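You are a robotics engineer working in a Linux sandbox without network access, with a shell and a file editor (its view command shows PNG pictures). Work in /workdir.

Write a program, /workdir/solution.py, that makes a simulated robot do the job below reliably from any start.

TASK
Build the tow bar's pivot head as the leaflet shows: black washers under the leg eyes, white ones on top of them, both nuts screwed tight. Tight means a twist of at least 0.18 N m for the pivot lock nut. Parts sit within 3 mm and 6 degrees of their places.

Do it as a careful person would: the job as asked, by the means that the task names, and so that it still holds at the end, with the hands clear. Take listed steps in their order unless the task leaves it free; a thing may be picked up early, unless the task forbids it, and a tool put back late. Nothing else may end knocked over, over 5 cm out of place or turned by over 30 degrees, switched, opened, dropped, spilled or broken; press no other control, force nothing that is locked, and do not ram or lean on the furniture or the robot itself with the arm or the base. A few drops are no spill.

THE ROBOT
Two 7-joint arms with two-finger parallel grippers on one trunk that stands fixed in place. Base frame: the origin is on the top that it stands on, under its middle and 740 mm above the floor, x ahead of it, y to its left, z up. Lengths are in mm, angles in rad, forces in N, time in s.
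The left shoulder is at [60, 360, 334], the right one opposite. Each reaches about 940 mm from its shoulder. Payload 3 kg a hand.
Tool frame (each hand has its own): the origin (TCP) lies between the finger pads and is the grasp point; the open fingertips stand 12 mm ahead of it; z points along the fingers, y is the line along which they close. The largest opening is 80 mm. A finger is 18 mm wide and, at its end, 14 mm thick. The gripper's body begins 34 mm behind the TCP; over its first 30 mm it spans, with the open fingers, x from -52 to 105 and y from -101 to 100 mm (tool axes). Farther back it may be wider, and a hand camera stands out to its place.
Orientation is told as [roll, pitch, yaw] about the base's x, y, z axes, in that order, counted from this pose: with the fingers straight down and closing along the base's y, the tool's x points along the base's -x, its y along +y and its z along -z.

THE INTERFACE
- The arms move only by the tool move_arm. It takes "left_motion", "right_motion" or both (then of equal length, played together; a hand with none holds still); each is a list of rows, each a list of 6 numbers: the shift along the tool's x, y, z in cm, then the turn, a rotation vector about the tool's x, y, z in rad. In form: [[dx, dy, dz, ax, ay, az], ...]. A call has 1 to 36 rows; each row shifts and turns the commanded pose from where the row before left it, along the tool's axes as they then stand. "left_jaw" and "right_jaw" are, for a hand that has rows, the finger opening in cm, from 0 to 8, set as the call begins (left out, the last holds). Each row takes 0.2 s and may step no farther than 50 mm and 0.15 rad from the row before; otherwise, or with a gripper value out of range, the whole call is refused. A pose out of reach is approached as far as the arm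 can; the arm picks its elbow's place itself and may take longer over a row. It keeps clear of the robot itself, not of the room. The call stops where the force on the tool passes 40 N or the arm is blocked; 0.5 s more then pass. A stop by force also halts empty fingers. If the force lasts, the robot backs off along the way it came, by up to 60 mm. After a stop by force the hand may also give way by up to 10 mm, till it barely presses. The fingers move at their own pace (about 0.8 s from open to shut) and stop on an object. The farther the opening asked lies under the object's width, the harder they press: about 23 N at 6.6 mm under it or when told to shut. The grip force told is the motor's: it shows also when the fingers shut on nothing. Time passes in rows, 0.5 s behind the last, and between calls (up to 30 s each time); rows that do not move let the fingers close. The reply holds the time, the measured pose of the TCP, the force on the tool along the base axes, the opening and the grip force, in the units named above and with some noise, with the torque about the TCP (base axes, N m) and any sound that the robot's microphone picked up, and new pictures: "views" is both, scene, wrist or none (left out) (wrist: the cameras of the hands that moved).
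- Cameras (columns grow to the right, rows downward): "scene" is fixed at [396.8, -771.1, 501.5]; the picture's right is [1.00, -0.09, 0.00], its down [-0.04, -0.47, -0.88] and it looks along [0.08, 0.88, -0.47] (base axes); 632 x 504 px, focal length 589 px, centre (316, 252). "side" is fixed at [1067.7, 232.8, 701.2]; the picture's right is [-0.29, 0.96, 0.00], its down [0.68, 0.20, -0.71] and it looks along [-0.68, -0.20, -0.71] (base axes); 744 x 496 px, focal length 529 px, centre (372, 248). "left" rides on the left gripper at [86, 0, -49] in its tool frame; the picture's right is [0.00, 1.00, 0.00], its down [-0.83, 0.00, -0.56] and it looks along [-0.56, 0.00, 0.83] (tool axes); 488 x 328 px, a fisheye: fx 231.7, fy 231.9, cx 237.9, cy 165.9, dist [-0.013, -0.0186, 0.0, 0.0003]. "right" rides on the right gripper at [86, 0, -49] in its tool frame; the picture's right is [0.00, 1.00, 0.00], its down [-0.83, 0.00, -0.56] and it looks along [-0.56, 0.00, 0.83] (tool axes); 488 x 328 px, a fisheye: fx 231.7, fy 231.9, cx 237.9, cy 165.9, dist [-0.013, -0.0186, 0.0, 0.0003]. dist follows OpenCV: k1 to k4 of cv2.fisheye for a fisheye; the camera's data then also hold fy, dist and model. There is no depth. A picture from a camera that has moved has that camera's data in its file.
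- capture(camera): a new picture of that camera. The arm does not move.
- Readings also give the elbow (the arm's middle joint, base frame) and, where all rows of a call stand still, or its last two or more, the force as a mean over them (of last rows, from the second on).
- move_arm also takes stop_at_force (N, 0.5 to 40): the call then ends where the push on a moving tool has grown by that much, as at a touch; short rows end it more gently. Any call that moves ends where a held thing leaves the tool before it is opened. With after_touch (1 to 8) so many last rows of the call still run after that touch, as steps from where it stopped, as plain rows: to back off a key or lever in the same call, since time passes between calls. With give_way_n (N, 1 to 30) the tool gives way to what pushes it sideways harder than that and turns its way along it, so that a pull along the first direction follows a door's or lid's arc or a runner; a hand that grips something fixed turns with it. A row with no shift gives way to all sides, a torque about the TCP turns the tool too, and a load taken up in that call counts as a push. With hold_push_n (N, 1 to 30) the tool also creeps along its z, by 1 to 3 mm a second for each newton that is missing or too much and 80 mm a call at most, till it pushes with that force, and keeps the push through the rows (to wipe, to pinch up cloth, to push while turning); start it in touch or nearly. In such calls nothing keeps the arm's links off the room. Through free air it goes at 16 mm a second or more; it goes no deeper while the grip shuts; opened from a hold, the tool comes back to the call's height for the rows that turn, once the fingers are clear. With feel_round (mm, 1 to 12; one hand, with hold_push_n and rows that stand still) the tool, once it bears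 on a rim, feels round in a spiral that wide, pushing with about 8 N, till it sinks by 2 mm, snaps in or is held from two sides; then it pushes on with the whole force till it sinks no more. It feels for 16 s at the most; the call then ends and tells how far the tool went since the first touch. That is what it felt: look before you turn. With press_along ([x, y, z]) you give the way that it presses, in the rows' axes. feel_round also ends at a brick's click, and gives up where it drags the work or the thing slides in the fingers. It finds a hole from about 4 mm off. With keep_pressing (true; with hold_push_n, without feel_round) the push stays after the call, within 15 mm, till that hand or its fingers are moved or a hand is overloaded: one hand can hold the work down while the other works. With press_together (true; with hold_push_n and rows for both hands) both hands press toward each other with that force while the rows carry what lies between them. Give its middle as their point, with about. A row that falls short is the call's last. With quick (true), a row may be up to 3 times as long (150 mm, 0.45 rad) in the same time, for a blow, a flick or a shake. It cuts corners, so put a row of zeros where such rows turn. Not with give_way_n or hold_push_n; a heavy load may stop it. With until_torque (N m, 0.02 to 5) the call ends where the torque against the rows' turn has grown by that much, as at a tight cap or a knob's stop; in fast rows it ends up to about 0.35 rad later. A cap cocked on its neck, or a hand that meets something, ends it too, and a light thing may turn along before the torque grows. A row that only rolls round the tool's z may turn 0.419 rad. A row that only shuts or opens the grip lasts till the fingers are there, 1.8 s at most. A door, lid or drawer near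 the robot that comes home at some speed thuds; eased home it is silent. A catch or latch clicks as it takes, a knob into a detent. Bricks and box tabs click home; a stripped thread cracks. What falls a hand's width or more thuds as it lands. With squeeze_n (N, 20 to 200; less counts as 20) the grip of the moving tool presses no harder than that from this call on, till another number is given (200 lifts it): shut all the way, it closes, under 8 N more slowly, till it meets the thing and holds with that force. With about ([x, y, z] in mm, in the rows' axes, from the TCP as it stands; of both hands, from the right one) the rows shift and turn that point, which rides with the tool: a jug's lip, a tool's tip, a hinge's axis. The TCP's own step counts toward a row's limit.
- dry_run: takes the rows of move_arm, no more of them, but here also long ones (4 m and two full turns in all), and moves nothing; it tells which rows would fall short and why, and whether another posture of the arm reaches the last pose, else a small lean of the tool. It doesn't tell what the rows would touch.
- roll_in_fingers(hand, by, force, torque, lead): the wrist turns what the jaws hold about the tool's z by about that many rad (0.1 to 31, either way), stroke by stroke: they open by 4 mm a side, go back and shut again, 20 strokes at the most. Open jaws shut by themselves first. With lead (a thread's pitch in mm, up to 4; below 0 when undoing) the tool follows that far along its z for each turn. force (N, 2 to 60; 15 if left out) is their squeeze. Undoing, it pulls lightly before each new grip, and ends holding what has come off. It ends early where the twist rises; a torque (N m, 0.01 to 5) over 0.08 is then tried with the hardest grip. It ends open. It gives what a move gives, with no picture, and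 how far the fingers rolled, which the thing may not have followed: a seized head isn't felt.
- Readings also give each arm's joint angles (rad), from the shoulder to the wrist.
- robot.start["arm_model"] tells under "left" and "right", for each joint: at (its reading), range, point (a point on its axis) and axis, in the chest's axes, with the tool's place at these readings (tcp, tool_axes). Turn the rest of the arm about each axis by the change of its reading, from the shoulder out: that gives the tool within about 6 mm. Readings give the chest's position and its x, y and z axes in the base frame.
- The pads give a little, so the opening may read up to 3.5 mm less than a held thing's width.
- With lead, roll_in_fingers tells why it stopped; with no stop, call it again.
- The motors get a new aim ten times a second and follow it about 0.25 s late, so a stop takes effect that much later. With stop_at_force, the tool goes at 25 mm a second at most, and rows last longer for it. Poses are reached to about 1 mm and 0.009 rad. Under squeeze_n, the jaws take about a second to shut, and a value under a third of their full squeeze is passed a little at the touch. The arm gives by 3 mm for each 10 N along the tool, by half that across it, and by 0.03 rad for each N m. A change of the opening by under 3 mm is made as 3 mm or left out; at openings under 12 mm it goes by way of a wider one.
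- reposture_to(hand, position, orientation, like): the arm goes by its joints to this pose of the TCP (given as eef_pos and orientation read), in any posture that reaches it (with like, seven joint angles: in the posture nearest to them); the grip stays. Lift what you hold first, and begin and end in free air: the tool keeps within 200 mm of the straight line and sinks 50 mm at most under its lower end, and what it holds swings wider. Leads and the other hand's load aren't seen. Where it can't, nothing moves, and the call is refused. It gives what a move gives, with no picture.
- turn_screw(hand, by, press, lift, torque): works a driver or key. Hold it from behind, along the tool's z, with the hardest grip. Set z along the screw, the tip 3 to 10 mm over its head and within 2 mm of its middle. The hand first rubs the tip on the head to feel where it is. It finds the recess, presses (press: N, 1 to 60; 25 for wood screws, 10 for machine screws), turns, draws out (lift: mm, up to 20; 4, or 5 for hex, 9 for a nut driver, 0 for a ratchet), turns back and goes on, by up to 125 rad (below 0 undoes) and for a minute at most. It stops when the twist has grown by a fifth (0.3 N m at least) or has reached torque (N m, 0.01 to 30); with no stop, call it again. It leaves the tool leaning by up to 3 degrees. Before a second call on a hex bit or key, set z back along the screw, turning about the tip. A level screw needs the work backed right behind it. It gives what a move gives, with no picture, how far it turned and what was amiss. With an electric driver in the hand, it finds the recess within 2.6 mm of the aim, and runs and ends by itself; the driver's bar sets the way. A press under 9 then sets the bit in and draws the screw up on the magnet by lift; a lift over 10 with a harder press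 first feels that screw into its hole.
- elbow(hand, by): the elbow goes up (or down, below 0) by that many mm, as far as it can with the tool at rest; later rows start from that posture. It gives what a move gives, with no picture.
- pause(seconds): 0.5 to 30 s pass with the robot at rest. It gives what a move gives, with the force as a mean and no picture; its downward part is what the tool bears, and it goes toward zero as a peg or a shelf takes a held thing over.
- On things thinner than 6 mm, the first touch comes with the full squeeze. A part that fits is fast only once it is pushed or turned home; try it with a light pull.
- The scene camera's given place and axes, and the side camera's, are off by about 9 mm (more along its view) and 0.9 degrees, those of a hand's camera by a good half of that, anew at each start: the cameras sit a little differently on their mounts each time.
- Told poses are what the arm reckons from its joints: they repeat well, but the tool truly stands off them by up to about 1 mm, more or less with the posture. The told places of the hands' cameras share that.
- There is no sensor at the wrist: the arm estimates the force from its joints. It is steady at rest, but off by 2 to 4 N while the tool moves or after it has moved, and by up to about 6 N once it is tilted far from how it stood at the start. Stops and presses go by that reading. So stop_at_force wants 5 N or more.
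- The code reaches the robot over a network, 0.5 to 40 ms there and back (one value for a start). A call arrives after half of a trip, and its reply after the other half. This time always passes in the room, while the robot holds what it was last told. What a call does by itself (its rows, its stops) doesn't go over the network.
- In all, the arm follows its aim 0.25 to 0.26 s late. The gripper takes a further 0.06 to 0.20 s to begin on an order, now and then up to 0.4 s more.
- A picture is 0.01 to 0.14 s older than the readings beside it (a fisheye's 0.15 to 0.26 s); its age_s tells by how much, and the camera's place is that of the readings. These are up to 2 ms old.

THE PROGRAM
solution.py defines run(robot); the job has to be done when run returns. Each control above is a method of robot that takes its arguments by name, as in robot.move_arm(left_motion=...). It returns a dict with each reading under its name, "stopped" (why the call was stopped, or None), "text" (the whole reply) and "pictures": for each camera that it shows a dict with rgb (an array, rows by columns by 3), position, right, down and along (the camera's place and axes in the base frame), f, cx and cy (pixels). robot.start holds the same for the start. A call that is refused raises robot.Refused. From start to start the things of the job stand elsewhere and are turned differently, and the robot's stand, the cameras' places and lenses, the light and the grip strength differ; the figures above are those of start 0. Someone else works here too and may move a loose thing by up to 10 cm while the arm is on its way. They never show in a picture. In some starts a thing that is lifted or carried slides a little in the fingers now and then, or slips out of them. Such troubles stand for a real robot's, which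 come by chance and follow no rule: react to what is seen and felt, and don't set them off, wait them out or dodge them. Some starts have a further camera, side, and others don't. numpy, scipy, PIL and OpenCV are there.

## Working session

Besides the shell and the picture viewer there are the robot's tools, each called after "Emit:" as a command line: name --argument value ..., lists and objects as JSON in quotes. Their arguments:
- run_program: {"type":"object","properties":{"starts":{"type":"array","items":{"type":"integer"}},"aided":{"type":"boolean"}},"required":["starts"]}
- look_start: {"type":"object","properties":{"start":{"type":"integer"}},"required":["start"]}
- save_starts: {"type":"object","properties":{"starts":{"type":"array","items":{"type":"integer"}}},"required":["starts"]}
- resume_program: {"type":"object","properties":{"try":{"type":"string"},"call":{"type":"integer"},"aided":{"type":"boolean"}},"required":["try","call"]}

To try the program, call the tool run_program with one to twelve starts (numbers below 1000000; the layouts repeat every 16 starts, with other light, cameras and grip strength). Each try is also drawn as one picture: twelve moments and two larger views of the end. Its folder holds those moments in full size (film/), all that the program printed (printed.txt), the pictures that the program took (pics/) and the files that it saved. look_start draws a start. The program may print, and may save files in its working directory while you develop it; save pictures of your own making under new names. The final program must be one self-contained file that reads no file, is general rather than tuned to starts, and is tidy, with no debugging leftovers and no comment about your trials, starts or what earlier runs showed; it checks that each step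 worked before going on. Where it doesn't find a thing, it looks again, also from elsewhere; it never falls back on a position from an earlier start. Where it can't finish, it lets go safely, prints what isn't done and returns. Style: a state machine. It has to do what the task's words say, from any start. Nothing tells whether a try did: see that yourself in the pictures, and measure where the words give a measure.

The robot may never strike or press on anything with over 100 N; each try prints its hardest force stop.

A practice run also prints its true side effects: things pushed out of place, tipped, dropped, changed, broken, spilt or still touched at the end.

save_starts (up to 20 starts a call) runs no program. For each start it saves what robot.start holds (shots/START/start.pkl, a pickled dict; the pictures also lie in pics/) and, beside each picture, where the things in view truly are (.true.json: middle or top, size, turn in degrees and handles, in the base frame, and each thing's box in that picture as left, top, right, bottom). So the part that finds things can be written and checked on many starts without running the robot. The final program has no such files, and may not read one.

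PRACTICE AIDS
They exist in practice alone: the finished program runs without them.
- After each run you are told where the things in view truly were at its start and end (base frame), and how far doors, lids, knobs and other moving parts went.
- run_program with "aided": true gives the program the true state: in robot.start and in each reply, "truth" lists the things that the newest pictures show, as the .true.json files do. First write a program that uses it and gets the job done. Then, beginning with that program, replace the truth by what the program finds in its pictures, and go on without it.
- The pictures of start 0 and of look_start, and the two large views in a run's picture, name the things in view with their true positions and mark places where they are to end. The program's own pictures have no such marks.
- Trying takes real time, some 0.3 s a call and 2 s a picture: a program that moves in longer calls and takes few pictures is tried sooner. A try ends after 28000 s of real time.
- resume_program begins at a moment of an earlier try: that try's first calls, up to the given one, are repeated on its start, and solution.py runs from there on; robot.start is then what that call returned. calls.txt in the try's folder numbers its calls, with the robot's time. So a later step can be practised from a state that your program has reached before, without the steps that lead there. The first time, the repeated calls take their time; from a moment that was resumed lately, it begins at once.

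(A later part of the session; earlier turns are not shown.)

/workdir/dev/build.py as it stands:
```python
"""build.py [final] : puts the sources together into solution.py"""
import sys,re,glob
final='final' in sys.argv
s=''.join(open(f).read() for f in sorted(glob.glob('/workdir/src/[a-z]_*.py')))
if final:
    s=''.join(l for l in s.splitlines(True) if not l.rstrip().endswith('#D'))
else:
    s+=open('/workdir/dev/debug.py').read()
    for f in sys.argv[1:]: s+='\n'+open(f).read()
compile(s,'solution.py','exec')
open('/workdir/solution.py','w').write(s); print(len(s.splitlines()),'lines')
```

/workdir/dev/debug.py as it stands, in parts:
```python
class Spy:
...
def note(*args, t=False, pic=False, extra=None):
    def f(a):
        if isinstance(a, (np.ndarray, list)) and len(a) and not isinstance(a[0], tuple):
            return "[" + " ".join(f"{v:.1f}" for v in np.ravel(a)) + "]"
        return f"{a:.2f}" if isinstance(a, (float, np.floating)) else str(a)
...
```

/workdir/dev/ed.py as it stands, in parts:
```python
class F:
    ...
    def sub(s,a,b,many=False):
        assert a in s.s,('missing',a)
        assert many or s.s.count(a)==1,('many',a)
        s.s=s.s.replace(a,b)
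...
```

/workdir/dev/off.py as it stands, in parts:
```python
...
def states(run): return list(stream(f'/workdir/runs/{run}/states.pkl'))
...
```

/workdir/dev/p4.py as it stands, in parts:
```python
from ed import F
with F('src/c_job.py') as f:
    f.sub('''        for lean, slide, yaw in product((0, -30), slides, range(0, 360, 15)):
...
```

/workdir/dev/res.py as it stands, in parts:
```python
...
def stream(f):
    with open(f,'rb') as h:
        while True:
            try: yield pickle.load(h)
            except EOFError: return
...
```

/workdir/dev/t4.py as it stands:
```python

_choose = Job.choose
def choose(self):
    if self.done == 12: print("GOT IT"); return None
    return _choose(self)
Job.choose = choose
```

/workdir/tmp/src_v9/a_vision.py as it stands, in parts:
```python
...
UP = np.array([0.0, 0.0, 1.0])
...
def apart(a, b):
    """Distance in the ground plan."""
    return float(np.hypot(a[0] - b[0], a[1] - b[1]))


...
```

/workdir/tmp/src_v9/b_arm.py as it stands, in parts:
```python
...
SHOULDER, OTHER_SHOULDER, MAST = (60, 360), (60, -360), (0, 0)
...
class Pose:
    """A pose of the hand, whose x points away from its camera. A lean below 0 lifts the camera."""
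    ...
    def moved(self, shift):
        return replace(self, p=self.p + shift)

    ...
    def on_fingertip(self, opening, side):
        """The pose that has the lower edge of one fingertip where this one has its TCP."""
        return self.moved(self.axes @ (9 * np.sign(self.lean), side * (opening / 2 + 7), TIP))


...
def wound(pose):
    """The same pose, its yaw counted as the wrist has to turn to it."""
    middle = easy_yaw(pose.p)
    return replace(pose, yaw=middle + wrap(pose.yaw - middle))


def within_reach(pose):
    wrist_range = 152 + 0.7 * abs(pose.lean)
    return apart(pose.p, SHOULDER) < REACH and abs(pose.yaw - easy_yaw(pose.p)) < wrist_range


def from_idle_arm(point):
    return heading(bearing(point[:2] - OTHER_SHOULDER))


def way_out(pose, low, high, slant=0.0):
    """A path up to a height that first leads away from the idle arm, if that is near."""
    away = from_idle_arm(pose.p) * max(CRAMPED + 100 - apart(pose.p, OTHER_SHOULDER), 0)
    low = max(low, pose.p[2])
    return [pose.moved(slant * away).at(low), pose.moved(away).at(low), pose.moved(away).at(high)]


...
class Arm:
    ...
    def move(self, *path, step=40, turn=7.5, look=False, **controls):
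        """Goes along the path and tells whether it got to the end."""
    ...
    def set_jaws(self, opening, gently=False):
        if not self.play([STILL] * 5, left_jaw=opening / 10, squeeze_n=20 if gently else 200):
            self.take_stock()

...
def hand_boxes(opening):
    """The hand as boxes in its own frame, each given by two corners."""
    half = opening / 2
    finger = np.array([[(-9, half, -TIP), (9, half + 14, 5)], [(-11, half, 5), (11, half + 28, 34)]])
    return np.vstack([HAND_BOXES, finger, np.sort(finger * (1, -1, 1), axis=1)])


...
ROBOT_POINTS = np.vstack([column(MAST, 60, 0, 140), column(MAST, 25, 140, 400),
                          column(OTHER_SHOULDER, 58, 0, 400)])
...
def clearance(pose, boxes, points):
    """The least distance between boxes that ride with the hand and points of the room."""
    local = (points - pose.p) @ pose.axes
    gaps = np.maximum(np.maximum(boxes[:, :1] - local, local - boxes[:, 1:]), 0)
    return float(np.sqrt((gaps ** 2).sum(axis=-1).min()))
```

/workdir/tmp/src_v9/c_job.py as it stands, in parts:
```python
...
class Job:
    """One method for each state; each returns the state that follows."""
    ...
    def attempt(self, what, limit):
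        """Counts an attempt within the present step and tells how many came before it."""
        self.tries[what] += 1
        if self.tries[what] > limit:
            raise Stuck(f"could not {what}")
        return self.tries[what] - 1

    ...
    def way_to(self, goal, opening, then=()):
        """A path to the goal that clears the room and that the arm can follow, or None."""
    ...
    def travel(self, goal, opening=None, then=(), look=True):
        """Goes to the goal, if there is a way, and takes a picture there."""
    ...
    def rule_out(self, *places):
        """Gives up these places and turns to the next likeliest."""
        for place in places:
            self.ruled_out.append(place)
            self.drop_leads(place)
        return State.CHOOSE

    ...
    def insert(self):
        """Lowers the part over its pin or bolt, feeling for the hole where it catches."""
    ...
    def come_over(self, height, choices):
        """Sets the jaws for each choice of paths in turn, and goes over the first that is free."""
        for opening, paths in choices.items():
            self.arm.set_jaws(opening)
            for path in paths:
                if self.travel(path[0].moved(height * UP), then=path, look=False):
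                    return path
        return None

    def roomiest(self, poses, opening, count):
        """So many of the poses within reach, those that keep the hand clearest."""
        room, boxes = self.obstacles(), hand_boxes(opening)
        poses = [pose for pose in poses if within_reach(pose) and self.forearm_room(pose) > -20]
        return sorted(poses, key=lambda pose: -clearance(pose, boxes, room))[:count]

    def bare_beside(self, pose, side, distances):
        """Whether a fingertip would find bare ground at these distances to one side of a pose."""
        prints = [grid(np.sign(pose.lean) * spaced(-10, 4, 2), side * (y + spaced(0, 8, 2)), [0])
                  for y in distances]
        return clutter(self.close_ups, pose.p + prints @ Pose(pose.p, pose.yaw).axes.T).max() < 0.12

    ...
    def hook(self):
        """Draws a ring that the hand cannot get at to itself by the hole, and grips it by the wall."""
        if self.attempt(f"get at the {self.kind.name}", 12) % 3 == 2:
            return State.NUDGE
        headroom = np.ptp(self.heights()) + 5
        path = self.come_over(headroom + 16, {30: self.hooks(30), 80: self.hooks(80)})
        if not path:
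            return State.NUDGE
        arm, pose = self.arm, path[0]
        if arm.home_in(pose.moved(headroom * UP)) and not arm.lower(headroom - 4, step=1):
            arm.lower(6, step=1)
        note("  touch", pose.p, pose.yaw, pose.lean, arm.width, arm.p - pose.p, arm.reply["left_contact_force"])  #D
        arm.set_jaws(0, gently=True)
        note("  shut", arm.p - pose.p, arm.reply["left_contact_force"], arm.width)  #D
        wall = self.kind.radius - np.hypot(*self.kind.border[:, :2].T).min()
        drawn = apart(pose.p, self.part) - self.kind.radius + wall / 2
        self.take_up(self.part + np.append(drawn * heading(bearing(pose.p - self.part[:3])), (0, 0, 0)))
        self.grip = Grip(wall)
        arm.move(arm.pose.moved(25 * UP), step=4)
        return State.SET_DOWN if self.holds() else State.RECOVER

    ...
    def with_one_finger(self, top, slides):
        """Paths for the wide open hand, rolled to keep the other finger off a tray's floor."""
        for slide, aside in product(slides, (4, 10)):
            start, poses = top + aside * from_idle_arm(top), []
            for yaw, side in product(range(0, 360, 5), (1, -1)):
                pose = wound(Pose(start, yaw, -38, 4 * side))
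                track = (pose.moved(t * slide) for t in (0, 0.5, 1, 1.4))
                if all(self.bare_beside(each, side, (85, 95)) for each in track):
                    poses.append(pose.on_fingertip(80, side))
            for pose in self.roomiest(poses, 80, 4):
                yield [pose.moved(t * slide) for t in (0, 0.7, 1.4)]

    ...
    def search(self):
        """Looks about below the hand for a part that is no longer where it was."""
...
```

View /workdir/tmp/m.png

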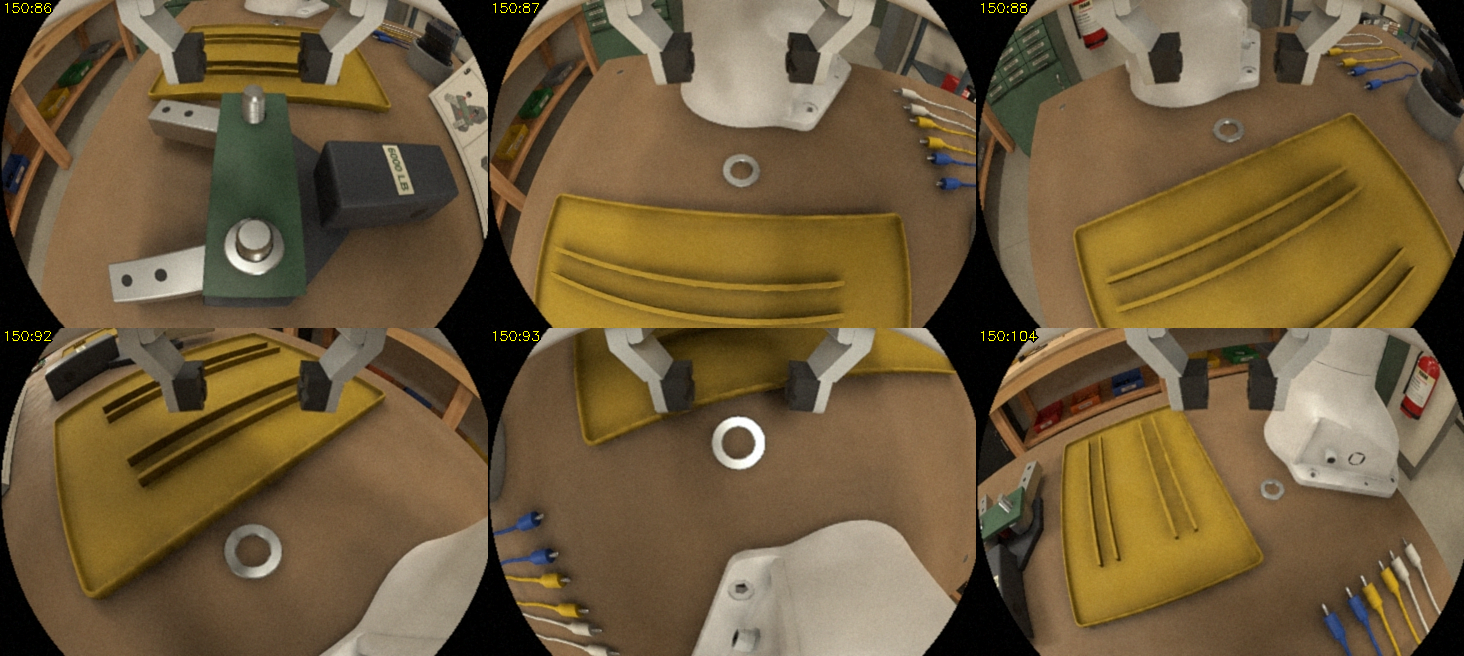

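```bash
cd /workdir; grep -n "^leaflet" runs/053_start150/log.txt; awk '$1>=400 && $1<=1900' runs/053_start150/trace.txt | cut -c1-150 | awk '{printf "%s %s tcp %.0f %.0f %.0f  rpy %.2f %.2f %.2f  elb %.0f %.0f %.0f  q %s %s %s %s %s %s %s\n",$1,$2,$3,$4,$5,$6,$7,$8,$9,$10,$11,$12,$13,$14,$15,$16,$17,$18}' | awk 'NR==1||$0!=p{print}{p=$0}' | head -70; grep -h -m3 -r "fall short" runs/0[0-3]*/printed.txt runs/0[0-3]*/log.txt 2>/dev/null | cut -c1-600 | head -5
```

```text
5:leaflet [262.9 173.9 0.0] [-0.7 0.7 0.0] 210.00
409 0 tcp 201 -257 118  rpy 0.00 0.00 -2.82  elb 200 155 546  q 0.778 0.644 0.611 1.874 -0.515 0.782 -1.15
440 0 tcp 201 -257 118  rpy 0.00 0.00 -2.82  elb 200 155 546  q 0.778 0.644 0.611 1.874 -0.515 0.782 -1.15
563 0 tcp 201 -257 118  rpy 0.00 0.00 -2.82  elb 200 155 546  q 0.778 0.644 0.611 1.874 -0.515 0.782 -1.15
660 0 tcp 201 -257 118  rpy 0.00 0.00 -2.82  elb 200 155 546  q 0.778 0.644 0.611 1.874 -0.515 0.782 -1.15
1438 0 tcp 201 -257 118  rpy 0.00 0.00 -2.82  elb 200 155 546  q 0.778 0.646 0.611 1.874 -0.515 0.782 -1.15
1441 1 tcp 213 -128 118  rpy 0.08 0.58 -0.12  elb 384 318 324  q -0.124 1.581 1.484 2.004 -1.035 1.48 1.691
1447 0 tcp 142 -227 42  rpy 0.09 0.66 0.14  elb 351 213 357  q 0.232 1.396 1.166 1.836 -0.752 0.962 1.742
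1448 0 tcp 142 -229 33  rpy 0.09 0.66 0.14  elb 347 206 363  q 0.26 1.368 1.129 1.827 -0.707 0.93 1.709
1449 0 tcp 142 -229 18  rpy 0.08 0.66 0.14  elb 346 203 356  q 0.274 1.386 1.105 1.813 -0.714 0.909 1.693
1450 0 tcp 120 -189 18  rpy 0.07 0.66 0.14  elb 355 226 371  q 0.199 1.332 1.084 1.997 -0.744 0.808 1.737
1451 0 tcp 120 -189 42  rpy 0.09 0.66 0.14  elb 356 231 382  q 0.176 1.309 1.129 2.012 -0.728 0.853 1.761
1452 0 tcp 120 -189 42  rpy 0.09 0.66 0.14  elb 356 231 382  q 0.176 1.309 1.129 2.012 -0.726 0.853 1.761
1453 0 tcp 120 -189 98  rpy 0.09 0.66 0.14  elb 357 245 408  q 0.122 1.248 1.23 2.053 -0.679 0.915 1.794
1455 0 tcp 143 -136 180  rpy 0.00 -0.00 -2.00  elb 355 288 455  q -0.035 1.182 1.58 2.272 -1.265 1.326 0.199
1457 0 tcp 169 -212 182  rpy 0.00 0.00 -0.44  elb 320 230 482  q 0.18 1.044 1.417 2.0 -1.129 1.237 1.621
1464 0 tcp 131 -224 113  rpy 0.00 0.00 -2.00  elb 332 198 416  q 0.278 1.257 1.372 1.976 -1.347 1.272 0.182
1477 0 tcp 170 -231 68  rpy -0.00 0.00 0.09  elb 270 169 495  q 0.503 0.887 0.929 1.948 -0.983 0.841 2.073
1537 0 tcp 147 -223 37  rpy 0.00 0.79 0.52  elb 344 221 417  q 0.237 1.162 0.979 2.115 -0.312 0.325 1.689
1538 0 tcp 127 -235 41  rpy 0.00 0.79 0.52  elb 335 205 418  q 0.295 1.159 0.977 2.1 -0.298 0.3 1.716
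1539 0 tcp 127 -235 21  rpy 0.00 0.79 0.52  elb 335 200 406  q 0.316 1.192 0.948 2.077 -0.304 0.284 1.695
1540 0 tcp 127 -236 17  rpy 0.00 0.78 0.52  elb 334 198 405  q 0.325 1.196 0.939 2.072 -0.302 0.281 1.693
1541 0 tcp 127 -236 18  rpy 0.00 0.78 0.52  elb 335 198 404  q 0.323 1.197 0.941 2.072 -0.302 0.281 1.691
1542 0 tcp 127 -236 18  rpy 0.00 0.78 0.52  elb 334 198 405  q 0.323 1.194 0.941 2.072 -0.302 0.283 1.693
1543 0 tcp 127 -236 18  rpy 0.00 0.78 0.52  elb 334 198 405  q 0.323 1.194 0.941 2.072 -0.302 0.283 1.693
1544 0 tcp 152 -221 46  rpy 0.00 0.78 0.52  elb 343 225 426  q 0.223 1.134 0.99 2.128 -0.284 0.337 1.677
1545 0 tcp 151 -221 98  rpy 0.00 0.78 0.53  elb 337 241 460  q 0.162 1.044 1.08 2.176 -0.237 0.387 1.709
1549 0 tcp 122 -171 181  rpy 0.00 0.00 -1.05  elb 272 245 554  q 0.154 0.749 1.368 2.199 -0.916 0.998 1.021
1550 0 tcp 122 -171 181  rpy 0.00 0.00 -1.05  elb 272 246 554  q 0.152 0.749 1.368 2.201 -0.916 0.998 1.019
1552 0 tcp 198 -247 181  rpy -0.00 0.00 -0.52  elb 269 201 529  q 0.36 0.803 1.145 1.874 -0.846 1.054 1.337
1559 0 tcp 131 -227 113  rpy -0.00 -0.00 -2.09  elb 298 187 476  q 0.361 1.014 1.206 1.979 -1.136 1.059 0.026
1577 0 tcp 161 -217 68  rpy -0.00 -0.00 -2.62  elb 318 194 447  q 0.323 1.103 1.157 1.977 -1.246 1.037 -0.506
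1649 0 tcp 426 -37 200  rpy -0.01 0.70 0.41  elb 311 391 540  q -0.433 0.768 1.197 2.019 -0.075 1.107 1.215
1650 0 tcp 145 -218 36  rpy -0.00 0.78 0.78  elb 318 200 454  q 0.333 1.037 0.949 2.239 0.215 0.005 1.473
1651 0 tcp 128 -236 40  rpy -0.00 0.78 0.78  elb 306 182 454  q 0.403 1.035 0.944 2.199 0.236 -0.003 1.499
1652 0 tcp 128 -236 21  rpy -0.00 0.78 0.78  elb 309 177 438  q 0.421 1.082 0.92 2.175 0.225 -0.017 1.477
1653 0 tcp 128 -236 17  rpy -0.00 0.78 0.78  elb 309 175 435  q 0.428 1.091 0.913 2.168 0.225 -0.019 1.473
1654 0 tcp 128 -236 17  rpy -0.00 0.78 0.78  elb 309 175 435  q 0.426 1.091 0.913 2.168 0.225 -0.019 1.473
1655 0 tcp 128 -236 17  rpy -0.00 0.79 0.78  elb 311 176 433  q 0.419 1.098 0.918 2.169 0.223 -0.019 1.468
1656 0 tcp 128 -236 17  rpy -0.00 0.79 0.78  elb 311 176 434  q 0.419 1.098 0.918 2.169 0.223 -0.019 1.468
1657 0 tcp 148 -216 45  rpy -0.00 0.79 0.78  elb 318 205 460  q 0.312 1.018 0.967 2.253 0.232 0.021 1.464
1658 0 tcp 148 -215 98  rpy -0.00 0.79 0.78  elb 305 224 501  q 0.248 0.892 1.056 2.304 0.276 0.082 1.515
1660 0 tcp 424 -37 200  rpy 0.00 0.27 -2.27  elb 313 371 540  q -0.374 0.826 1.442 2.115 -1.127 1.333 -0.665
1661 0 tcp 191 -255 181  rpy 0.00 0.00 2.36  elb 320 202 453  q 0.278 1.141 1.405 1.817 -1.182 1.319 -1.916
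1663 0 tcp 134 -163 181  rpy -0.00 0.01 1.83  elb 343 261 463  q 0.059 1.141 1.538 2.192 -1.236 1.299 -2.253
1665 0 tcp 172 -236 111  rpy 0.00 0.00 -2.88  elb 314 195 457  q 0.314 1.087 1.234 1.915 -1.187 1.126 -0.822
1675 0 tcp 145 -221 67  rpy 0.00 0.00 -2.36  elb 305 182 457  q 0.38 1.061 1.122 1.974 -1.208 1.002 -0.229
1726 0 tcp 145 -221 68  rpy 0.00 0.00 -2.36  elb 305 182 457  q 0.38 1.061 1.122 1.974 -1.208 1.002 -0.229
1837 0 tcp 110 -229 39  rpy -0.00 0.73 0.35  elb 326 194 426  q 0.337 1.133 0.974 2.063 -0.323 0.438 1.649
1838 0 tcp 111 -229 23  rpy -0.00 0.73 0.35  elb 326 190 417  q 0.354 1.157 0.948 2.047 -0.328 0.424 1.632
1839 0 tcp 110 -230 23  rpy -0.00 0.73 0.35  elb 335 197 401  q 0.319 1.213 0.977 2.035 -0.461 0.449 1.723
1840 0 tcp 110 -228 24  rpy -0.00 0.73 0.35  elb 335 198 402  q 0.316 1.21 0.979 2.04 -0.459 0.447 1.723
1841 0 tcp 110 -229 24  rpy -0.00 0.73 0.35  elb 335 197 402  q 0.318 1.211 0.979 2.037 -0.459 0.449 1.723
1842 0 tcp 110 -230 20  rpy -0.00 0.73 0.35  elb 335 196 400  q 0.323 1.218 0.972 2.032 -0.459 0.445 1.719
1843 0 tcp 111 -229 15  rpy -0.00 0.73 0.35  elb 335 195 397  q 0.326 1.225 0.965 2.026 -0.459 0.442 1.712
1844 0 tcp 111 -229 15  rpy -0.00 0.73 0.35  elb 335 195 397  q 0.326 1.225 0.965 2.026 -0.459 0.442 1.712
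1845 0 tcp 111 -229 40  rpy -0.00 0.73 0.35  elb 335 202 414  q 0.3 1.178 1.002 2.058 -0.436 0.463 1.726
1847 0 tcp 115 -224 101  rpy 0.01 0.72 0.36  elb 333 224 451  q 0.216 1.079 1.11 2.119 -0.4 0.531 1.773
1848 0 tcp 115 -224 101  rpy 0.01 0.72 0.36  elb 333 225 451  q 0.216 1.079 1.11 2.119 -0.398 0.532 1.773
1849 0 tcp 140 -215 131  rpy 0.01 0.72 0.36  elb 337 248 467  q 0.126 1.038 1.175 2.135 -0.363 0.604 1.749
1850 0 tcp 140 -216 131  rpy 0.01 0.72 0.36  elb 337 248 467  q 0.126 1.038 1.175 2.135 -0.365 0.604 1.749
1852 0 tcp 120 -161 182  rpy 0.01 0.00 -1.22  elb 133 237 628  q 0.574 0.244 0.881 2.293 -0.297 0.714 0.452
1856 0 tcp 180 -249 181  rpy 0.00 -0.00 -0.69  elb 178 181 580  q 0.745 0.501 0.684 1.922 -0.414 0.862 0.949
1858 0 tcp 132 -203 110  rpy 0.00 0.00 -2.27  elb 192 179 571  q 0.686 0.553 0.752 2.124 -0.602 0.688 -0.417
1859 0 tcp 133 -203 111  rpy 0.00 0.00 -2.27  elb 192 179 572  q 0.686 0.552 0.752 2.124 -0.602 0.688 -0.419
1869 0 tcp 154 -225 118  rpy -0.00 0.00 -2.79  elb 219 177 553  q 0.599 0.648 0.843 2.023 -0.695 0.785 -0.925
1889 0 tcp 154 -225 118  rpy -0.00 0.00 -2.79  elb 219 177 553  q 0.599 0.648 0.843 2.023 -0.695 0.785 -0.925
left hand would fall short: row 2 (row 2: the arm would meet the robot's body; short by 27.0 mm and 0.07 rad; no clear posture reaches the last pose from here; it does with the tool turned by [-0.087, 0.524, 0.0] rad about the base axes)
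  key left hand would fall short row 5, 6, 7 (row 5: the arm is stretched; short by 4.0 mm and 0.14 rad; another posture of the arm reaches the last pose)
  key left hand would fall short row 2 (row 2: the arm would meet the robot's body; short by 7.0 mm and 0.0 rad; no clear posture reaches the last pose from here; it does with the tool turned by [-0.244, -0.087, 0.0] rad about the base axes)
  key left hand would fall short row 1, 5, 6 (row 1: the arm would meet the other arm; short by 13.0 mm and 0.0 rad; another posture of the arm reaches the last pose)
  key left hand would fall short row 3 (row 3: the arm would meet the other arm; short by 7.0 mm and 0.017 rad; no clear posture reaches the last pose from here; it does with the tool turned by [0.087, 0.244, 0.0] rad about the base axes)
```

```bash
cd /workdir; for f in runs/04[0-9]_*/log.txt runs/05*/log.txt; do grep -A4 "^  shut" $f | grep -E "shut|left the tool|set down|RECOVER" | cut -c1-90 | tr '\n' '|' | sed "s#^#$(echo $f | cut -d/ -f2) #"; grep -q "^  shut" $f && echo; done; echo; for f in runs/053_*/log.txt; do echo "$f: $(grep -c '^NUDGE' $f) nudge, $(grep -c '^HOOK' $f) hook, $(grep -c '^RECOVER' $f) recover, $(grep -c '^SET_DOWN' $f) setdown, $(grep -c '^SURVEY' $f) survey, $(grep -c '^STRAIGHTEN' $f) str"; grep '!!' $f | cut -c1-150 | grep -v "torque against" | head -8; done
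```

```text
040_start77   shut [0.3 -1.3 1.2] [-0.5 -2.1 2.6] 5.00|  !! 1746 move_arm stopped in row 7 (left hand): the held thing left the tool; the command|RECOVER 11 t=580 #1746|  recover [297.2 -318.2 101.6] 0.00 stopped in row 7 (left hand): the held thing left the |  shut [0.3 -0.9 -0.4] [-0.5 -0.5 6.2] 5.60|  set down [195.8 -128.0 0.0] [187.1 -121.0 19.3] 50.00 -35.18 True|
045_start86   shut [1.0 -0.2 -0.1] [0.2 -1.5 -1.0] 5.30|  set down [456.3 121.3 0.0] [453.7 132.9 15.3] 25.00 -41.71 True|
046_start109   shut [0.6 -0.4 2.8] [0.6 0.4 3.0] 0.00|RECOVER 11 t=619 #1210|
046_start118   shut [1.0 -0.1 -0.1] [0.4 -1.5 5.9] 5.20|  set down [399.1 145.9 0.0] [394.9 157.0 15.3] 25.00 -35.01 True|
048_start100   shut [0.4 -0.1 9.4] [-0.3 -0.5 2.1] 8.80|
050_start125   shut [-0.3 -0.2 -0.2] [-2.0 -1.7 2.7] 5.00|  set down [411.6 195.9 0.0] [422.3 192.2 15.3] -110.00 -35.01 True|  shut [-0.1 -1.0 1.3] [-2.0 -2.7 5.1] 5.00|  set down [535.3 -130.4 0.0] [527.6 -122.6 16.1] -145.00 16.67 True|
050_start129   shut [0.4 -0.1 13.2] [-2.0 -0.8 3.0] 5.10|  set down [405.2 169.5 0.0] [416.1 163.6 19.9] -125.00 27.55 False|
053_start135   shut [0.7 0.1 11.5] [0.3 -0.5 1.7] 0.00|RECOVER 10 t=591 #383|
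053_start150   shut [0.7 0.0 -0.2] [-0.2 -1.6 2.5] 5.40|  !! 1847 move_arm stopped in row 4 (left hand): the held thing left the tool; the command|RECOVER 11 t=847 #1847|  recover [115.0 -224.5 100.9] 0.00 hardest press of base, trunk or arm so far: 57 N stopp|

runs/053_start135/log.txt: 0 nudge, 1 hook, 3 recover, 3 setdown, 1 survey, 0 str
  !! 183 move_arm stopped in row 4 (left hand): the held thing left the tool; the commanded pose is now the measured one
  !! 316 move_arm stopped in row 6 (left hand): the held thing left the tool; the commanded pose is now the measured one
runs/053_start136/log.txt: 0 nudge, 0 hook, 0 recover, 1 setdown, 1 survey, 0 str
  !! 362 move_arm stopped in row 8 (left hand): the force on the tool passed its limit at 40 N (the readings are from after the stop); the commanded p
  !! 460 move_arm stopped in row 3 (left hand): the torque grew by the amount asked; the commanded pose is now the measured one
  !! 582 move_arm stopped in row 14 (left hand): the torque grew by the amount asked; the commanded pose is now the measured one
  !! 614 move_arm stopped in row 3 (left hand): the torque grew by the amount asked; the commanded pose is now the measured one
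runs/053_start137/log.txt: 0 nudge, 0 hook, 0 recover, 2 setdown, 1 survey, 0 str
  !! 690 move_arm stopped in row 7 (left hand): the torque grew by the amount asked; the commanded pose is now the measured one
runs/053_start138/log.txt: 0 nudge, 0 hook, 1 recover, 4 setdown, 1 survey, 1 str
  !! 1104 move_arm stopped in row 13 (left hand): the held thing left the tool; the commanded pose is now the measured one
  !! 1104 heard: thud
runs/053_start142/log.txt: 0 nudge, 0 hook, 2 recover, 2 setdown, 1 survey, 0 str
  !! 532 move_arm stopped in row 4 (left hand): the torque grew by the amount asked; the commanded pose is now the measured one
runs/053_start143/log.txt: 0 nudge, 0 hook, 0 recover, 1 setdown, 1 survey, 0 str
  !! 938 move_arm stopped in row 6 (left hand): the torque grew by the amount asked; the commanded pose is now the measured one
runs/053_start144/log.txt: 0 nudge, 0 hook, 0 recover, 0 setdown, 1 survey, 0 str
  !! 402 move_arm stopped in row 3 (left hand): the torque grew by the amount asked; the commanded pose is now the measured one
  !! 585 move_arm stopped in row 6 (left hand): the torque grew by the amount asked; the commanded pose is now the measured one
runs/053_start145/log.txt: 0 nudge, 0 hook, 0 recover, 1 setdown, 1 survey, 0 str
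  !! 402 move_arm stopped in row 8 (left hand): the force on the tool passed its limit at 40 N (the readings are from after the stop); the commanded p
runs/053_start146/log.txt: 0 nudge, 0 hook, 0 recover, 2 setdown, 1 survey, 0 str
  !! 454 move_arm stopped in row 3 (left hand): the torque grew by the amount asked; the commanded pose is now the measured one
runs/053_start147/log.txt: 0 nudge, 0 hook, 0 recover, 1 setdown, 1 survey, 0 str
  !! 457 move_arm stopped in row 8 (left hand): the torque grew by the amount asked; the commanded pose is now the measured one
  !! 462 move_arm stopped in row 4 (left hand): the torque grew by the amount asked; the commanded pose is now the measured one
  !! 563 move_arm stopped in row 12 (left hand): the torque grew by the amount asked; the commanded pose is now the measured one
  !! 572 move_arm stopped in row 3 (left hand): the torque grew by the amount asked; the commanded pose is now the measured one
  !! 581 move_arm stopped in row 5 (left hand): the torque grew by the amount asked; the commanded pose is now the measured one
runs/053_start149/log.txt: 0 nudge, 0 hook, 1 recover, 2 setdown, 2 survey, 0 str
  !! 102 move_arm stopped in row 4 (left hand): the held thing left the tool; the commanded pose is now the measured one
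  !! 880 move_arm stopped in row 12 (left hand): the torque grew by the amount asked; the commanded pose is now the measured one
  !! 884 move_arm stopped in row 11 (left hand): the torque grew by the amount asked; the commanded pose is now the measured one
  !! 1040 move_arm stopped in row 7 (left hand): the torque grew by the amount asked; the commanded pose is now the measured one
  !! 1045 move_arm stopped in row 7 (left hand): the torque grew by the amount asked; the commanded pose is now the measured one
  !! 1046 move_arm stopped in row 3 (left hand): the torque grew by the amount asked; the commanded pose is now the measured one
  !! 1059 move_arm stopped in row 4 (left hand): the torque grew by the amount asked; the commanded pose is now the measured one
  !! 1068 move_arm stopped in row 4 (left hand): the torque grew by the amount asked; the commanded pose is now the measured one
runs/053_start150/log.txt: 7 nudge, 8 hook, 3 recover, 2 setdown, 6 survey, 0 str
  !! 351 move_arm stopped in row 7 (left hand): the force on the tool passed its limit at 40 N (the readings are from after the stop); the commanded p
  !! 1441 move_arm stopped in row 26 (left hand): the arm was blocked (upper arm on something outside); the commanded pose is now the measured one
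  !! 1441 the left upper arm leant on something, up to 29 N [212.7 -127.8 118.1] [384.0 318.0 323.9]
  !! 1847 move_arm stopped in row 4 (left hand): the held thing left the tool; the commanded pose is now the measured one
```

```bash
cd /workdir; cat > dev/t9.py <<'E'

def run(robot):
    import time
    robot = Spy(robot); J = Job(robot); arm = J.arm
    arm.move(Pose(np.array([400, 0, 250.]), -45), Pose(np.array([260, -170, 200.]), -90))
    arm.move(Pose(np.array([230, -170, 150.]), -60, -20))
    note("at", arm.p)
    n = 0; t0 = time.time()
    for P in ([94, -245, 3.0],):
        P = np.array(P); top = P + 7 * from_idle_arm(P)
        for lean, roll in ((-38, 4), (-38, 9), (-46, 4), (-28, 4), (16, 4)):
            for side in (1, -1):
                out = []
                for yaw in range(0, 360, 15):
                    pose = wound(Pose(top, yaw, lean, roll * side)).on_fingertip(80, side)
                    c = clearance(pose, hand_boxes(80), ROBOT_POINTS)
                    if c < 8 or not within_reach(pose): continue
                    rows = arm.rows([*way_out(pose, 65, 150)[::-1], pose], 250, 45)
                    text = robot.dry_run(left_motion=rows)["text"]; n += 1
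                    import re
                    m = re.search(r"short by ([\d.]+) mm", text)
                    tag = "OK" if "fall short" not in text else ("x" if "no clear posture" in text else "o") + (m.group(1) if m else "?")
                    out.append(f"{yaw}({c:.0f},{apart(pose.p, OTHER_SHOULDER):.0f}):{tag}")
                note(P, lean, roll, side, " ".join(out))
    note(n, time.time() - t0)
E
python3 dev/build.py dev/t9.py; head -3 runs/053_start150/calls.txt
```

```text
1930 lines
1 4.1 s reposture_to
2 6.0 s move_arm
3 6.0 s dry_run
```

Emit:
resume_program --try "053_start150" --call 2

```text
start 150: the program ran to its end; ended at 12 s after 53 calls; force stops 0; side effects: none; picture: runs/054_start150/film.png
truly, at the start (base frame, mm): tow bar yoke middle [374.0, 8.0, 37.0], turned 48.0 degrees; pivot bushing middle [134.0, -148.0, 20.0], turned 45.0 degrees; black thrust washer middle [290.0, -283.0, 15.0], turned 45.0 degrees; leg eye middle [614.0, 110.0, 16.0], turned 45.0 degrees; white thrust washer middle [237.0, -230.0, 15.0], turned 45.0 degrees; pivot bolt washer middle [142.0, -276.0, 2.0], turned 73.0 degrees; pivot bushing middle [219.0, -64.0, 20.0], turned 45.0 degrees; black thrust washer middle [354.0, -219.0, 15.0], turned 45.0 degrees; leg eye middle [668.0, 164.0, 16.0], turned 45.0 degrees; white thrust washer middle [301.0, -166.0, 15.0], turned 45.0 degrees; pivot bolt washer middle [231.0, 68.0, 2.0], turned -83.0 degrees; leg bumper middle [177.0, -106.0, 18.0], turned 45.0 degrees; yoke top plate middle [569.0, 251.0, 17.0], turned 45.0 degrees; pivot lock nut middle [749.0, 176.0, 12.0], turned 45.0 degrees; pivot lock nut middle [696.0, 229.0, 12.0], turned 45.0 degrees; pivot leg tray middle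 [629.0, 191.0, 7.0], turned 45.0 degrees
truly, at the end (base frame, mm): tow bar yoke middle [374.0, 8.0, 37.0], turned 48.0 degrees; pivot bushing middle [134.0, -148.0, 20.0], turned 45.0 degrees; black thrust washer middle [290.0, -283.0, 15.0], turned 45.0 degrees; leg eye middle [614.0, 110.0, 16.0], turned 45.0 degrees; white thrust washer middle [237.0, -230.0, 15.0], turned 45.0 degrees; pivot bolt washer middle [142.0, -276.0, 2.0], turned 73.0 degrees; pivot bushing middle [219.0, -64.0, 20.0], turned 45.0 degrees; black thrust washer middle [354.0, -219.0, 15.0], turned 45.0 degrees; leg eye middle [668.0, 164.0, 16.0], turned 45.0 degrees; white thrust washer middle [301.0, -166.0, 15.0], turned 45.0 degrees; pivot bolt washer middle [231.0, 68.0, 2.0], turned -83.0 degrees; leg bumper middle [177.0, -106.0, 18.0], turned 45.0 degrees; yoke top plate middle [569.0, 251.0, 17.0], turned 45.0 degrees; pivot lock nut middle [749.0, 176.0, 12.0], turned 45.0 degrees; pivot lock nut middle [696.0, 229.0, 12.0], turned 45.0 degrees; pivot washer tray middle [255.0, -184.0, 7.0], turned 45.0 degrees
```

```bash
cd /workdir; cat runs/054*/log.txt | cut -c1-420
```

```text
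at [230.3 -170.8 149.3]
[94.0 -245.0 3.0] -38 4 1 0(13,171):x24.0 15(22,168):x11.0 30(35,162):OK 60(22,145):x15.0 345(11,173):x34.0
[94.0 -245.0 3.0] -38 4 -1 60(8,125):x37.0 75(15,137):x37.0 90(24,147):x35.0 150(8,172):x5.0 165(10,173):x5.0
[94.0 -245.0 3.0] -38 9 1 0(10,170):x29.0 15(20,166):x14.0 30(35,161):OK 60(17,144):x15.0 75(11,134):x16.0
[94.0 -245.0 3.0] -38 9 -1 75(12,136):x35.0 90(19,146):x35.0 150(8,170):x4.0
[94.0 -245.0 3.0] -46 4 1 0(18,172):x20.0 15(29,169):x5.0 30(44,164):OK 45(34,156):o9.0 60(19,147):o18.0 345(12,173):x31.0
[94.0 -245.0 3.0] -46 4 -1 45(8,115):x6.0 60(20,127):x31.0 75(26,139):x4.0 90(14,149):o1.0 165(11,173):x11.0
[94.0 -245.0 3.0] -28 4 1 0(9,171):x30.0 15(15,167):x20.0 30(25,161):x6.0 345(9,173):x36.0
[94.0 -245.0 3.0] -28 4 -1 90(11,145):x18.0 105(32,154):x43.0 120(23,162):x6.0 135(13,168):x20.0 150(9,171):x30.0 165(9,173):x36.0
[94.0 -245.0 3.0] 16 4 1 225(11,107):x38.0 240(23,119):x25.0 255(28,131):x17.0 270(34,142):x6.0 285(25,152):x5.0 300(14,161):x19.0 315(8,167):x29.0
[94.0 -245.0 3.0] 16 4 -1 210(15,159):x20.0 225(28,150):x84.0 240(33,140):x13.0 255(27,129):x76.0 270(21,117):x163.0
51 38.08
```

```bash
cd /workdir/dev; python3 - <<'E'
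from ed import F
with F('src/c_job.py') as f:
    f.sub('''            self.arm.set_jaws(opening)
            for path in paths:
                if self.travel(path[0].moved(height * UP), then=path, look=False):
                    return path
''','''            self.arm.set_jaws(opening)
            way_in = {}  # many paths begin alike
            for path in paths:
                above = path[0].moved(height * UP)
                if repr(above) not in way_in:
                    way_in[repr(above)] = self.way_to(above, opening, path[:1])
                if way_in[repr(above)] and self.travel(above, then=path, look=False):
                    return path
''')
    f.sub('''        """Paths for the wide open hand, rolled to keep the other finger off a tray's floor."""
        for slide, aside in product(slides, (4, 10)):
''','''        """Paths for the wide open hand, rolled to keep the other finger off a tray's floor or rim."""
        for roll, slide, aside in product((4, 9), slides, (4, 10)):
''')
    f.sub('''-38, 4 * side))''','''-38, roll * side))''')
    f.sub('''                if all(self.bare_beside(each, side, (85, 95)) for each in track):
                    poses.append(pose.on_fingertip(80, side))
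            for pose in self.roomiest(poses, 80, 4):
''','''                if roll > 4 or all(self.bare_beside(each, side, (85, 95)) for each in track):
                    poses.append(pose.on_fingertip(80, side))
            for pose in self.roomiest(poses, 80, roll):
''')
    f.sub('''        if not path:
            return self.rule_out(self.part)
''','''        if not path:
            self.attempt(f"reach the {self.sought.name}", 5)
            return self.rule_out(self.part)
''')
E
cd ..; python3 - <<'E'
import sys; sys.path.insert(0,'dev')
from res import stream
for i,d in enumerate(d for d in stream('runs/053_start150/states.pkl') if d['done']==11 and d['call']>1800 and d['call']<1900): print(d['state'],d['call'])
print([ (d['call']) for d in stream('runs/053_start150/states.pkl') if d['done']==11 and d['state']=='INSPECT'][:8])
print([ (d['call']) for d in stream('runs/053_start150/states.pkl') if d['done']==11 and d['state']=='SEARCH'][:8])
E
```

```text
SET_DOWN 1845
RECOVER 1847
SEARCH 1849
CHOOSE 1856
INSPECT 1856
GRASP 1869
HOOK 1888
NUDGE 1888
[395, 1457, 1552, 1663, 1856, 2643, 2647, 2651]
[1452, 1544, 1657, 1849]
```

```bash
cd /workdir/dev; python3 - <<'E'
from ed import F
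with F('src/c_job.py') as f:
    f.sub('''product((4, 9), slides, (4, 10)):''','''product(((4, 4), (9, 12)), slides, (4, 10)):''')
    f.sub('''for roll, slide, aside in product''','''for (roll, count), slide, aside in product''')
    f.sub('''self.roomiest(poses, 80, roll)''','''self.roomiest(poses, 80, count)''')
E
cd ..; python3 dev/res.py 053_start150 SEARCH 11 3; echo 'GOTO="SURVEY"' >> dev/hook.py; python3 dev/build.py dev/hook.py dev/t4.py
```

```text
call 1849
1919 lines
```

Emit:
resume_program --try "053_start150" --call 1849

```text
start 150: the program ran to its end; ended at 1688 s after 2575 calls; force stops 2, the hardest at 40 N; side effects: none; picture: runs/055_start150/film.png
truly, at the start (base frame, mm): tow bar yoke middle [374.0, 8.0, 37.0], turned 48.0 degrees; pivot bushing middle [134.0, -148.0, 20.0], turned 45.0 degrees; black thrust washer middle [290.0, -283.0, 15.0], turned 45.0 degrees; leg eye middle [614.0, 110.0, 16.0], turned 45.0 degrees; white thrust washer middle [237.0, -230.0, 15.0], turned 45.0 degrees; pivot bolt washer middle [142.0, -276.0, 2.0], turned 73.0 degrees; pivot bushing middle [219.0, -64.0, 20.0], turned 45.0 degrees; black thrust washer middle [354.0, -219.0, 15.0], turned 45.0 degrees; leg eye middle [668.0, 164.0, 16.0], turned 45.0 degrees; white thrust washer middle [301.0, -166.0, 15.0], turned 45.0 degrees; pivot bolt washer middle [231.0, 68.0, 2.0], turned -83.0 degrees; leg bumper middle [177.0, -106.0, 18.0], turned 45.0 degrees; yoke top plate middle [569.0, 251.0, 17.0], turned 45.0 degrees; pivot lock nut middle [749.0, 176.0, 12.0], turned 45.0 degrees; pivot lock nut middle [696.0, 229.0, 12.0], turned 45.0 degrees; pivot leg tray middle [629.0, 191.0, 7.0], turned 45.0 degrees
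truly, at the end (base frame, mm): tow bar yoke middle [375.0, 8.0, 37.0], turned 48.0 degrees; pivot bushing middle [393.0, -70.0, 28.0], turned -100.0 degrees; black thrust washer middle [393.0, -70.0, 14.0], turned 139.0 degrees; leg eye middle [411.0, -100.0, 27.0], turned 31.0 degrees; white thrust washer middle [455.0, -2.0, 41.0], turned -74.0 degrees; pivot bolt washer middle [94.0, -245.0, 2.0], turned 0.0 degrees; pivot bushing middle [454.0, -2.0, 28.0], turned -84.0 degrees; black thrust washer middle [454.0, -2.0, 14.0], turned -58.0 degrees; leg eye middle [485.0, -16.0, 27.0], turned 66.0 degrees; white thrust washer middle [393.0, -71.0, 41.0], turned 170.0 degrees; pivot bolt washer middle [454.0, -2.0, 53.0], turned -43.0 degrees; leg bumper middle [424.0, -36.0, 26.0], turned 78.0 degrees; yoke top plate middle [423.0, -36.0, 47.0], turned 48.0 degrees; pivot lock nut middle [749.0, 176.0, 12.0], turned 45.0 degrees; pivot lock nut middle [696.0, 229.0, 12.0], turned 45.0 degrees; pivot washer tray middle [255.0, -184.0, 7.0], turned 45.0 degrees
Stopped: could not reach the bolt washer. Not done: bolt washer, lock nut, lock nut
```

```bash
cd /workdir; cut -c1-200 runs/055*/log.txt | head -90
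```

```text
SURVEY 11 t=0 #0
CHOOSE 11 t=879 #20
bolt washer [(0.66, 95, -247), (0.34, 708, 225), (0.32, 766, 167)]
INSPECT 11 t=879 #20
  lt washer [94.8 -246.9 -0.6 0.0] 1.74 leaning [94.8 -247.0 -0.7 0.0 0.1 0.1] 1.74 pic12
GRASP 11 t=887 #24
HOOK 11 t=887 #44
NUDGE 11 t=887 #44
CHOOSE 11 t=897 #204
bolt washer [(0.34, 708, 225), (0.32, 766, 167), (0.24, 760, 176)]
INSPECT 11 t=897 #204
  lt washer [694.4 226.7 11.2 0.0] 0.71 leaning [696.8 228.7 12.6 0.0 17.0 17.9] 0.79 pic14
INSPECT 11 t=914 #208
  lt washer [696.7 226.3 11.3 0.0] 0.72 leaning [694.8 228.3 13.0 0.0 -0.9 -13.9] 0.86 pic16
INSPECT 11 t=919 #212
  lt washer [691.3 227.4 4.4 0.0] 0.79 leaning [691.6 227.7 5.1 0.0 4.3 1.0] 0.81 pic18
CHOOSE 11 t=924 #216
bolt washer [(0.32, 766, 167), (0.26, 749, 167), (0.24, 760, 176)]
INSPECT 11 t=924 #216
  lt washer [751.3 179.0 17.9 0.0] 0.54 leaning [749.0 176.0 12.6 0.0 15.9 2.0] 0.79 pic20
INSPECT 11 t=929 #220
  lt washer [751.6 180.0 6.7 0.0] 0.71 leaning [751.7 178.1 9.6 0.0 -11.7 -12.5] 0.78 pic22
INSPECT 11 t=940 #225
  lt washer [752.8 175.2 10.5 0.0] 0.69 leaning [749.0 177.1 13.3 0.0 -14.4 4.5] 0.80 pic24
CHOOSE 11 t=945 #229
bolt washer [(0.14, 374, 14), (0.13, 350, 41), (0.13, 359, 31)]
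INSPECT 11 t=945 #229
  nothing there 0.00 pic25
CHOOSE 11 t=953 #231
bolt washer [(0.26, 336, 63), (0.16, 315, 39), (0.13, 350, 41)]
INSPECT 11 t=953 #231
  nothing there 0.00 pic26
CHOOSE 11 t=960 #233
bolt washer [(0.16, 315, 39), (0.13, 350, 41), (0.13, 359, 31)]
INSPECT 11 t=960 #233
  nothing there 0.00 pic27
CHOOSE 11 t=962 #235
bolt washer [(0.13, 350, 41), (0.13, 359, 31), (0.08, 356, -6)]
INSPECT 11 t=962 #235
  lt washer [352.2 35.5 57.2 0.0] 0.35 leaning [357.5 33.0 55.4 0.0 -32.6 -29.8] 0.71 pic29
INSPECT 11 t=970 #239
  lt washer [369.3 13.7 13.6 0.0] 0.34 leaning [347.2 23.0 45.5 0.0 14.3 29.5] 0.73 pic31
INSPECT 11 t=979 #243
  nothing there 0.04 pic32
CHOOSE 11 t=985 #245
bolt washer [(0.08, 356, -6), (0.07, 134, 30), (0.06, 479, -318)]
INSPECT 11 t=985 #245
  nothing there 0.00 pic33
CHOOSE 11 t=987 #247
bolt washer [(0.07, 134, 30), (0.06, 479, -318), (0.05, 374, -35)]
INSPECT 11 t=987 #247
  lt washer [139.1 32.9 5.8 0.0] 0.27 leaning [137.7 33.7 10.8 0.0 19.4 28.5] 0.43 pic35
CHOOSE 11 t=998 #251
bolt washer [(0.06, 479, -318), (0.05, 374, -35), (0.05, 61, -267)]
SURVEY 11 t=998 #251
CHOOSE 11 t=1029 #271
bolt washer [(0.59, 95, -247), (0.3, 758, 191), (0.29, 758, 165)]
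INSPECT 11 t=1029 #271
  lt washer [95.0 -247.0 -0.5 0.0] 1.77 leaning [94.8 -247.2 -0.8 0.0 -2.3 -0.5] 1.77 pic47
GRASP 11 t=1038 #275
HOOK 11 t=1038 #292
NUDGE 11 t=1049 #436
CHOOSE 11 t=1062 #596
bolt washer [(0.3, 758, 191), (0.29, 758, 165), (0.23, 753, 173)]
INSPECT 11 t=1062 #596
  lt washer [749.2 176.0 11.3 0.0] 0.73 leaning [748.8 175.8 11.6 0.0 -2.2 4.2] 0.83 pic49
INSPECT 11 t=1078 #600
  lt washer [747.6 172.8 20.8 0.0] 0.68 leaning [750.0 174.4 14.5 0.0 -3.0 19.1] 0.78 pic51
INSPECT 11 t=1090 #605
  lt washer [749.2 177.1 11.8 0.0] 0.81 leaning [748.4 176.9 14.2 0.0 -15.5 9.7] 0.94 pic53
INSPECT 11 t=1095 #609
  lt washer [750.6 174.3 12.9 0.0] 0.66 leaning [749.8 173.9 12.9 0.0 9.2 -1.0] 0.74 pic55
CHOOSE 11 t=1103 #613
bolt washer [(0.23, 703, 222), (0.22, 710, 242), (0.15, 699, 228)]
INSPECT 11 t=1103 #613
  lt washer [685.0 229.2 -8.1 0.0] 0.67 leaning [697.5 230.6 16.8 0.0 9.9 -11.3] 0.70 pic57
CHOOSE 11 t=1108 #617
bolt washer [(0.13, 318, 16), (0.12, 360, 7), (0.11, 344, -11)]
INSPECT 11 t=1108 #617
  nothing there 0.00 pic58
CHOOSE 11 t=1114 #619
bolt washer [(0.14, 362, 2), (0.14, 383, 26), (0.13, 341, 29)]
INSPECT 11 t=1114 #619
  nothing there 0.00 pic59
CHOOSE 11 t=1120 #621
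bolt washer [(0.27, 342, 69), (0.2, 320, 45), (0.15, 359, 26)]
INSPECT 11 t=1120 #621
  nothing there 0.03 pic60
CHOOSE 11 t=1122 #623
bolt washer [(0.2, 320, 45), (0.15, 359, 26), (0.14, 383, 26)]
```

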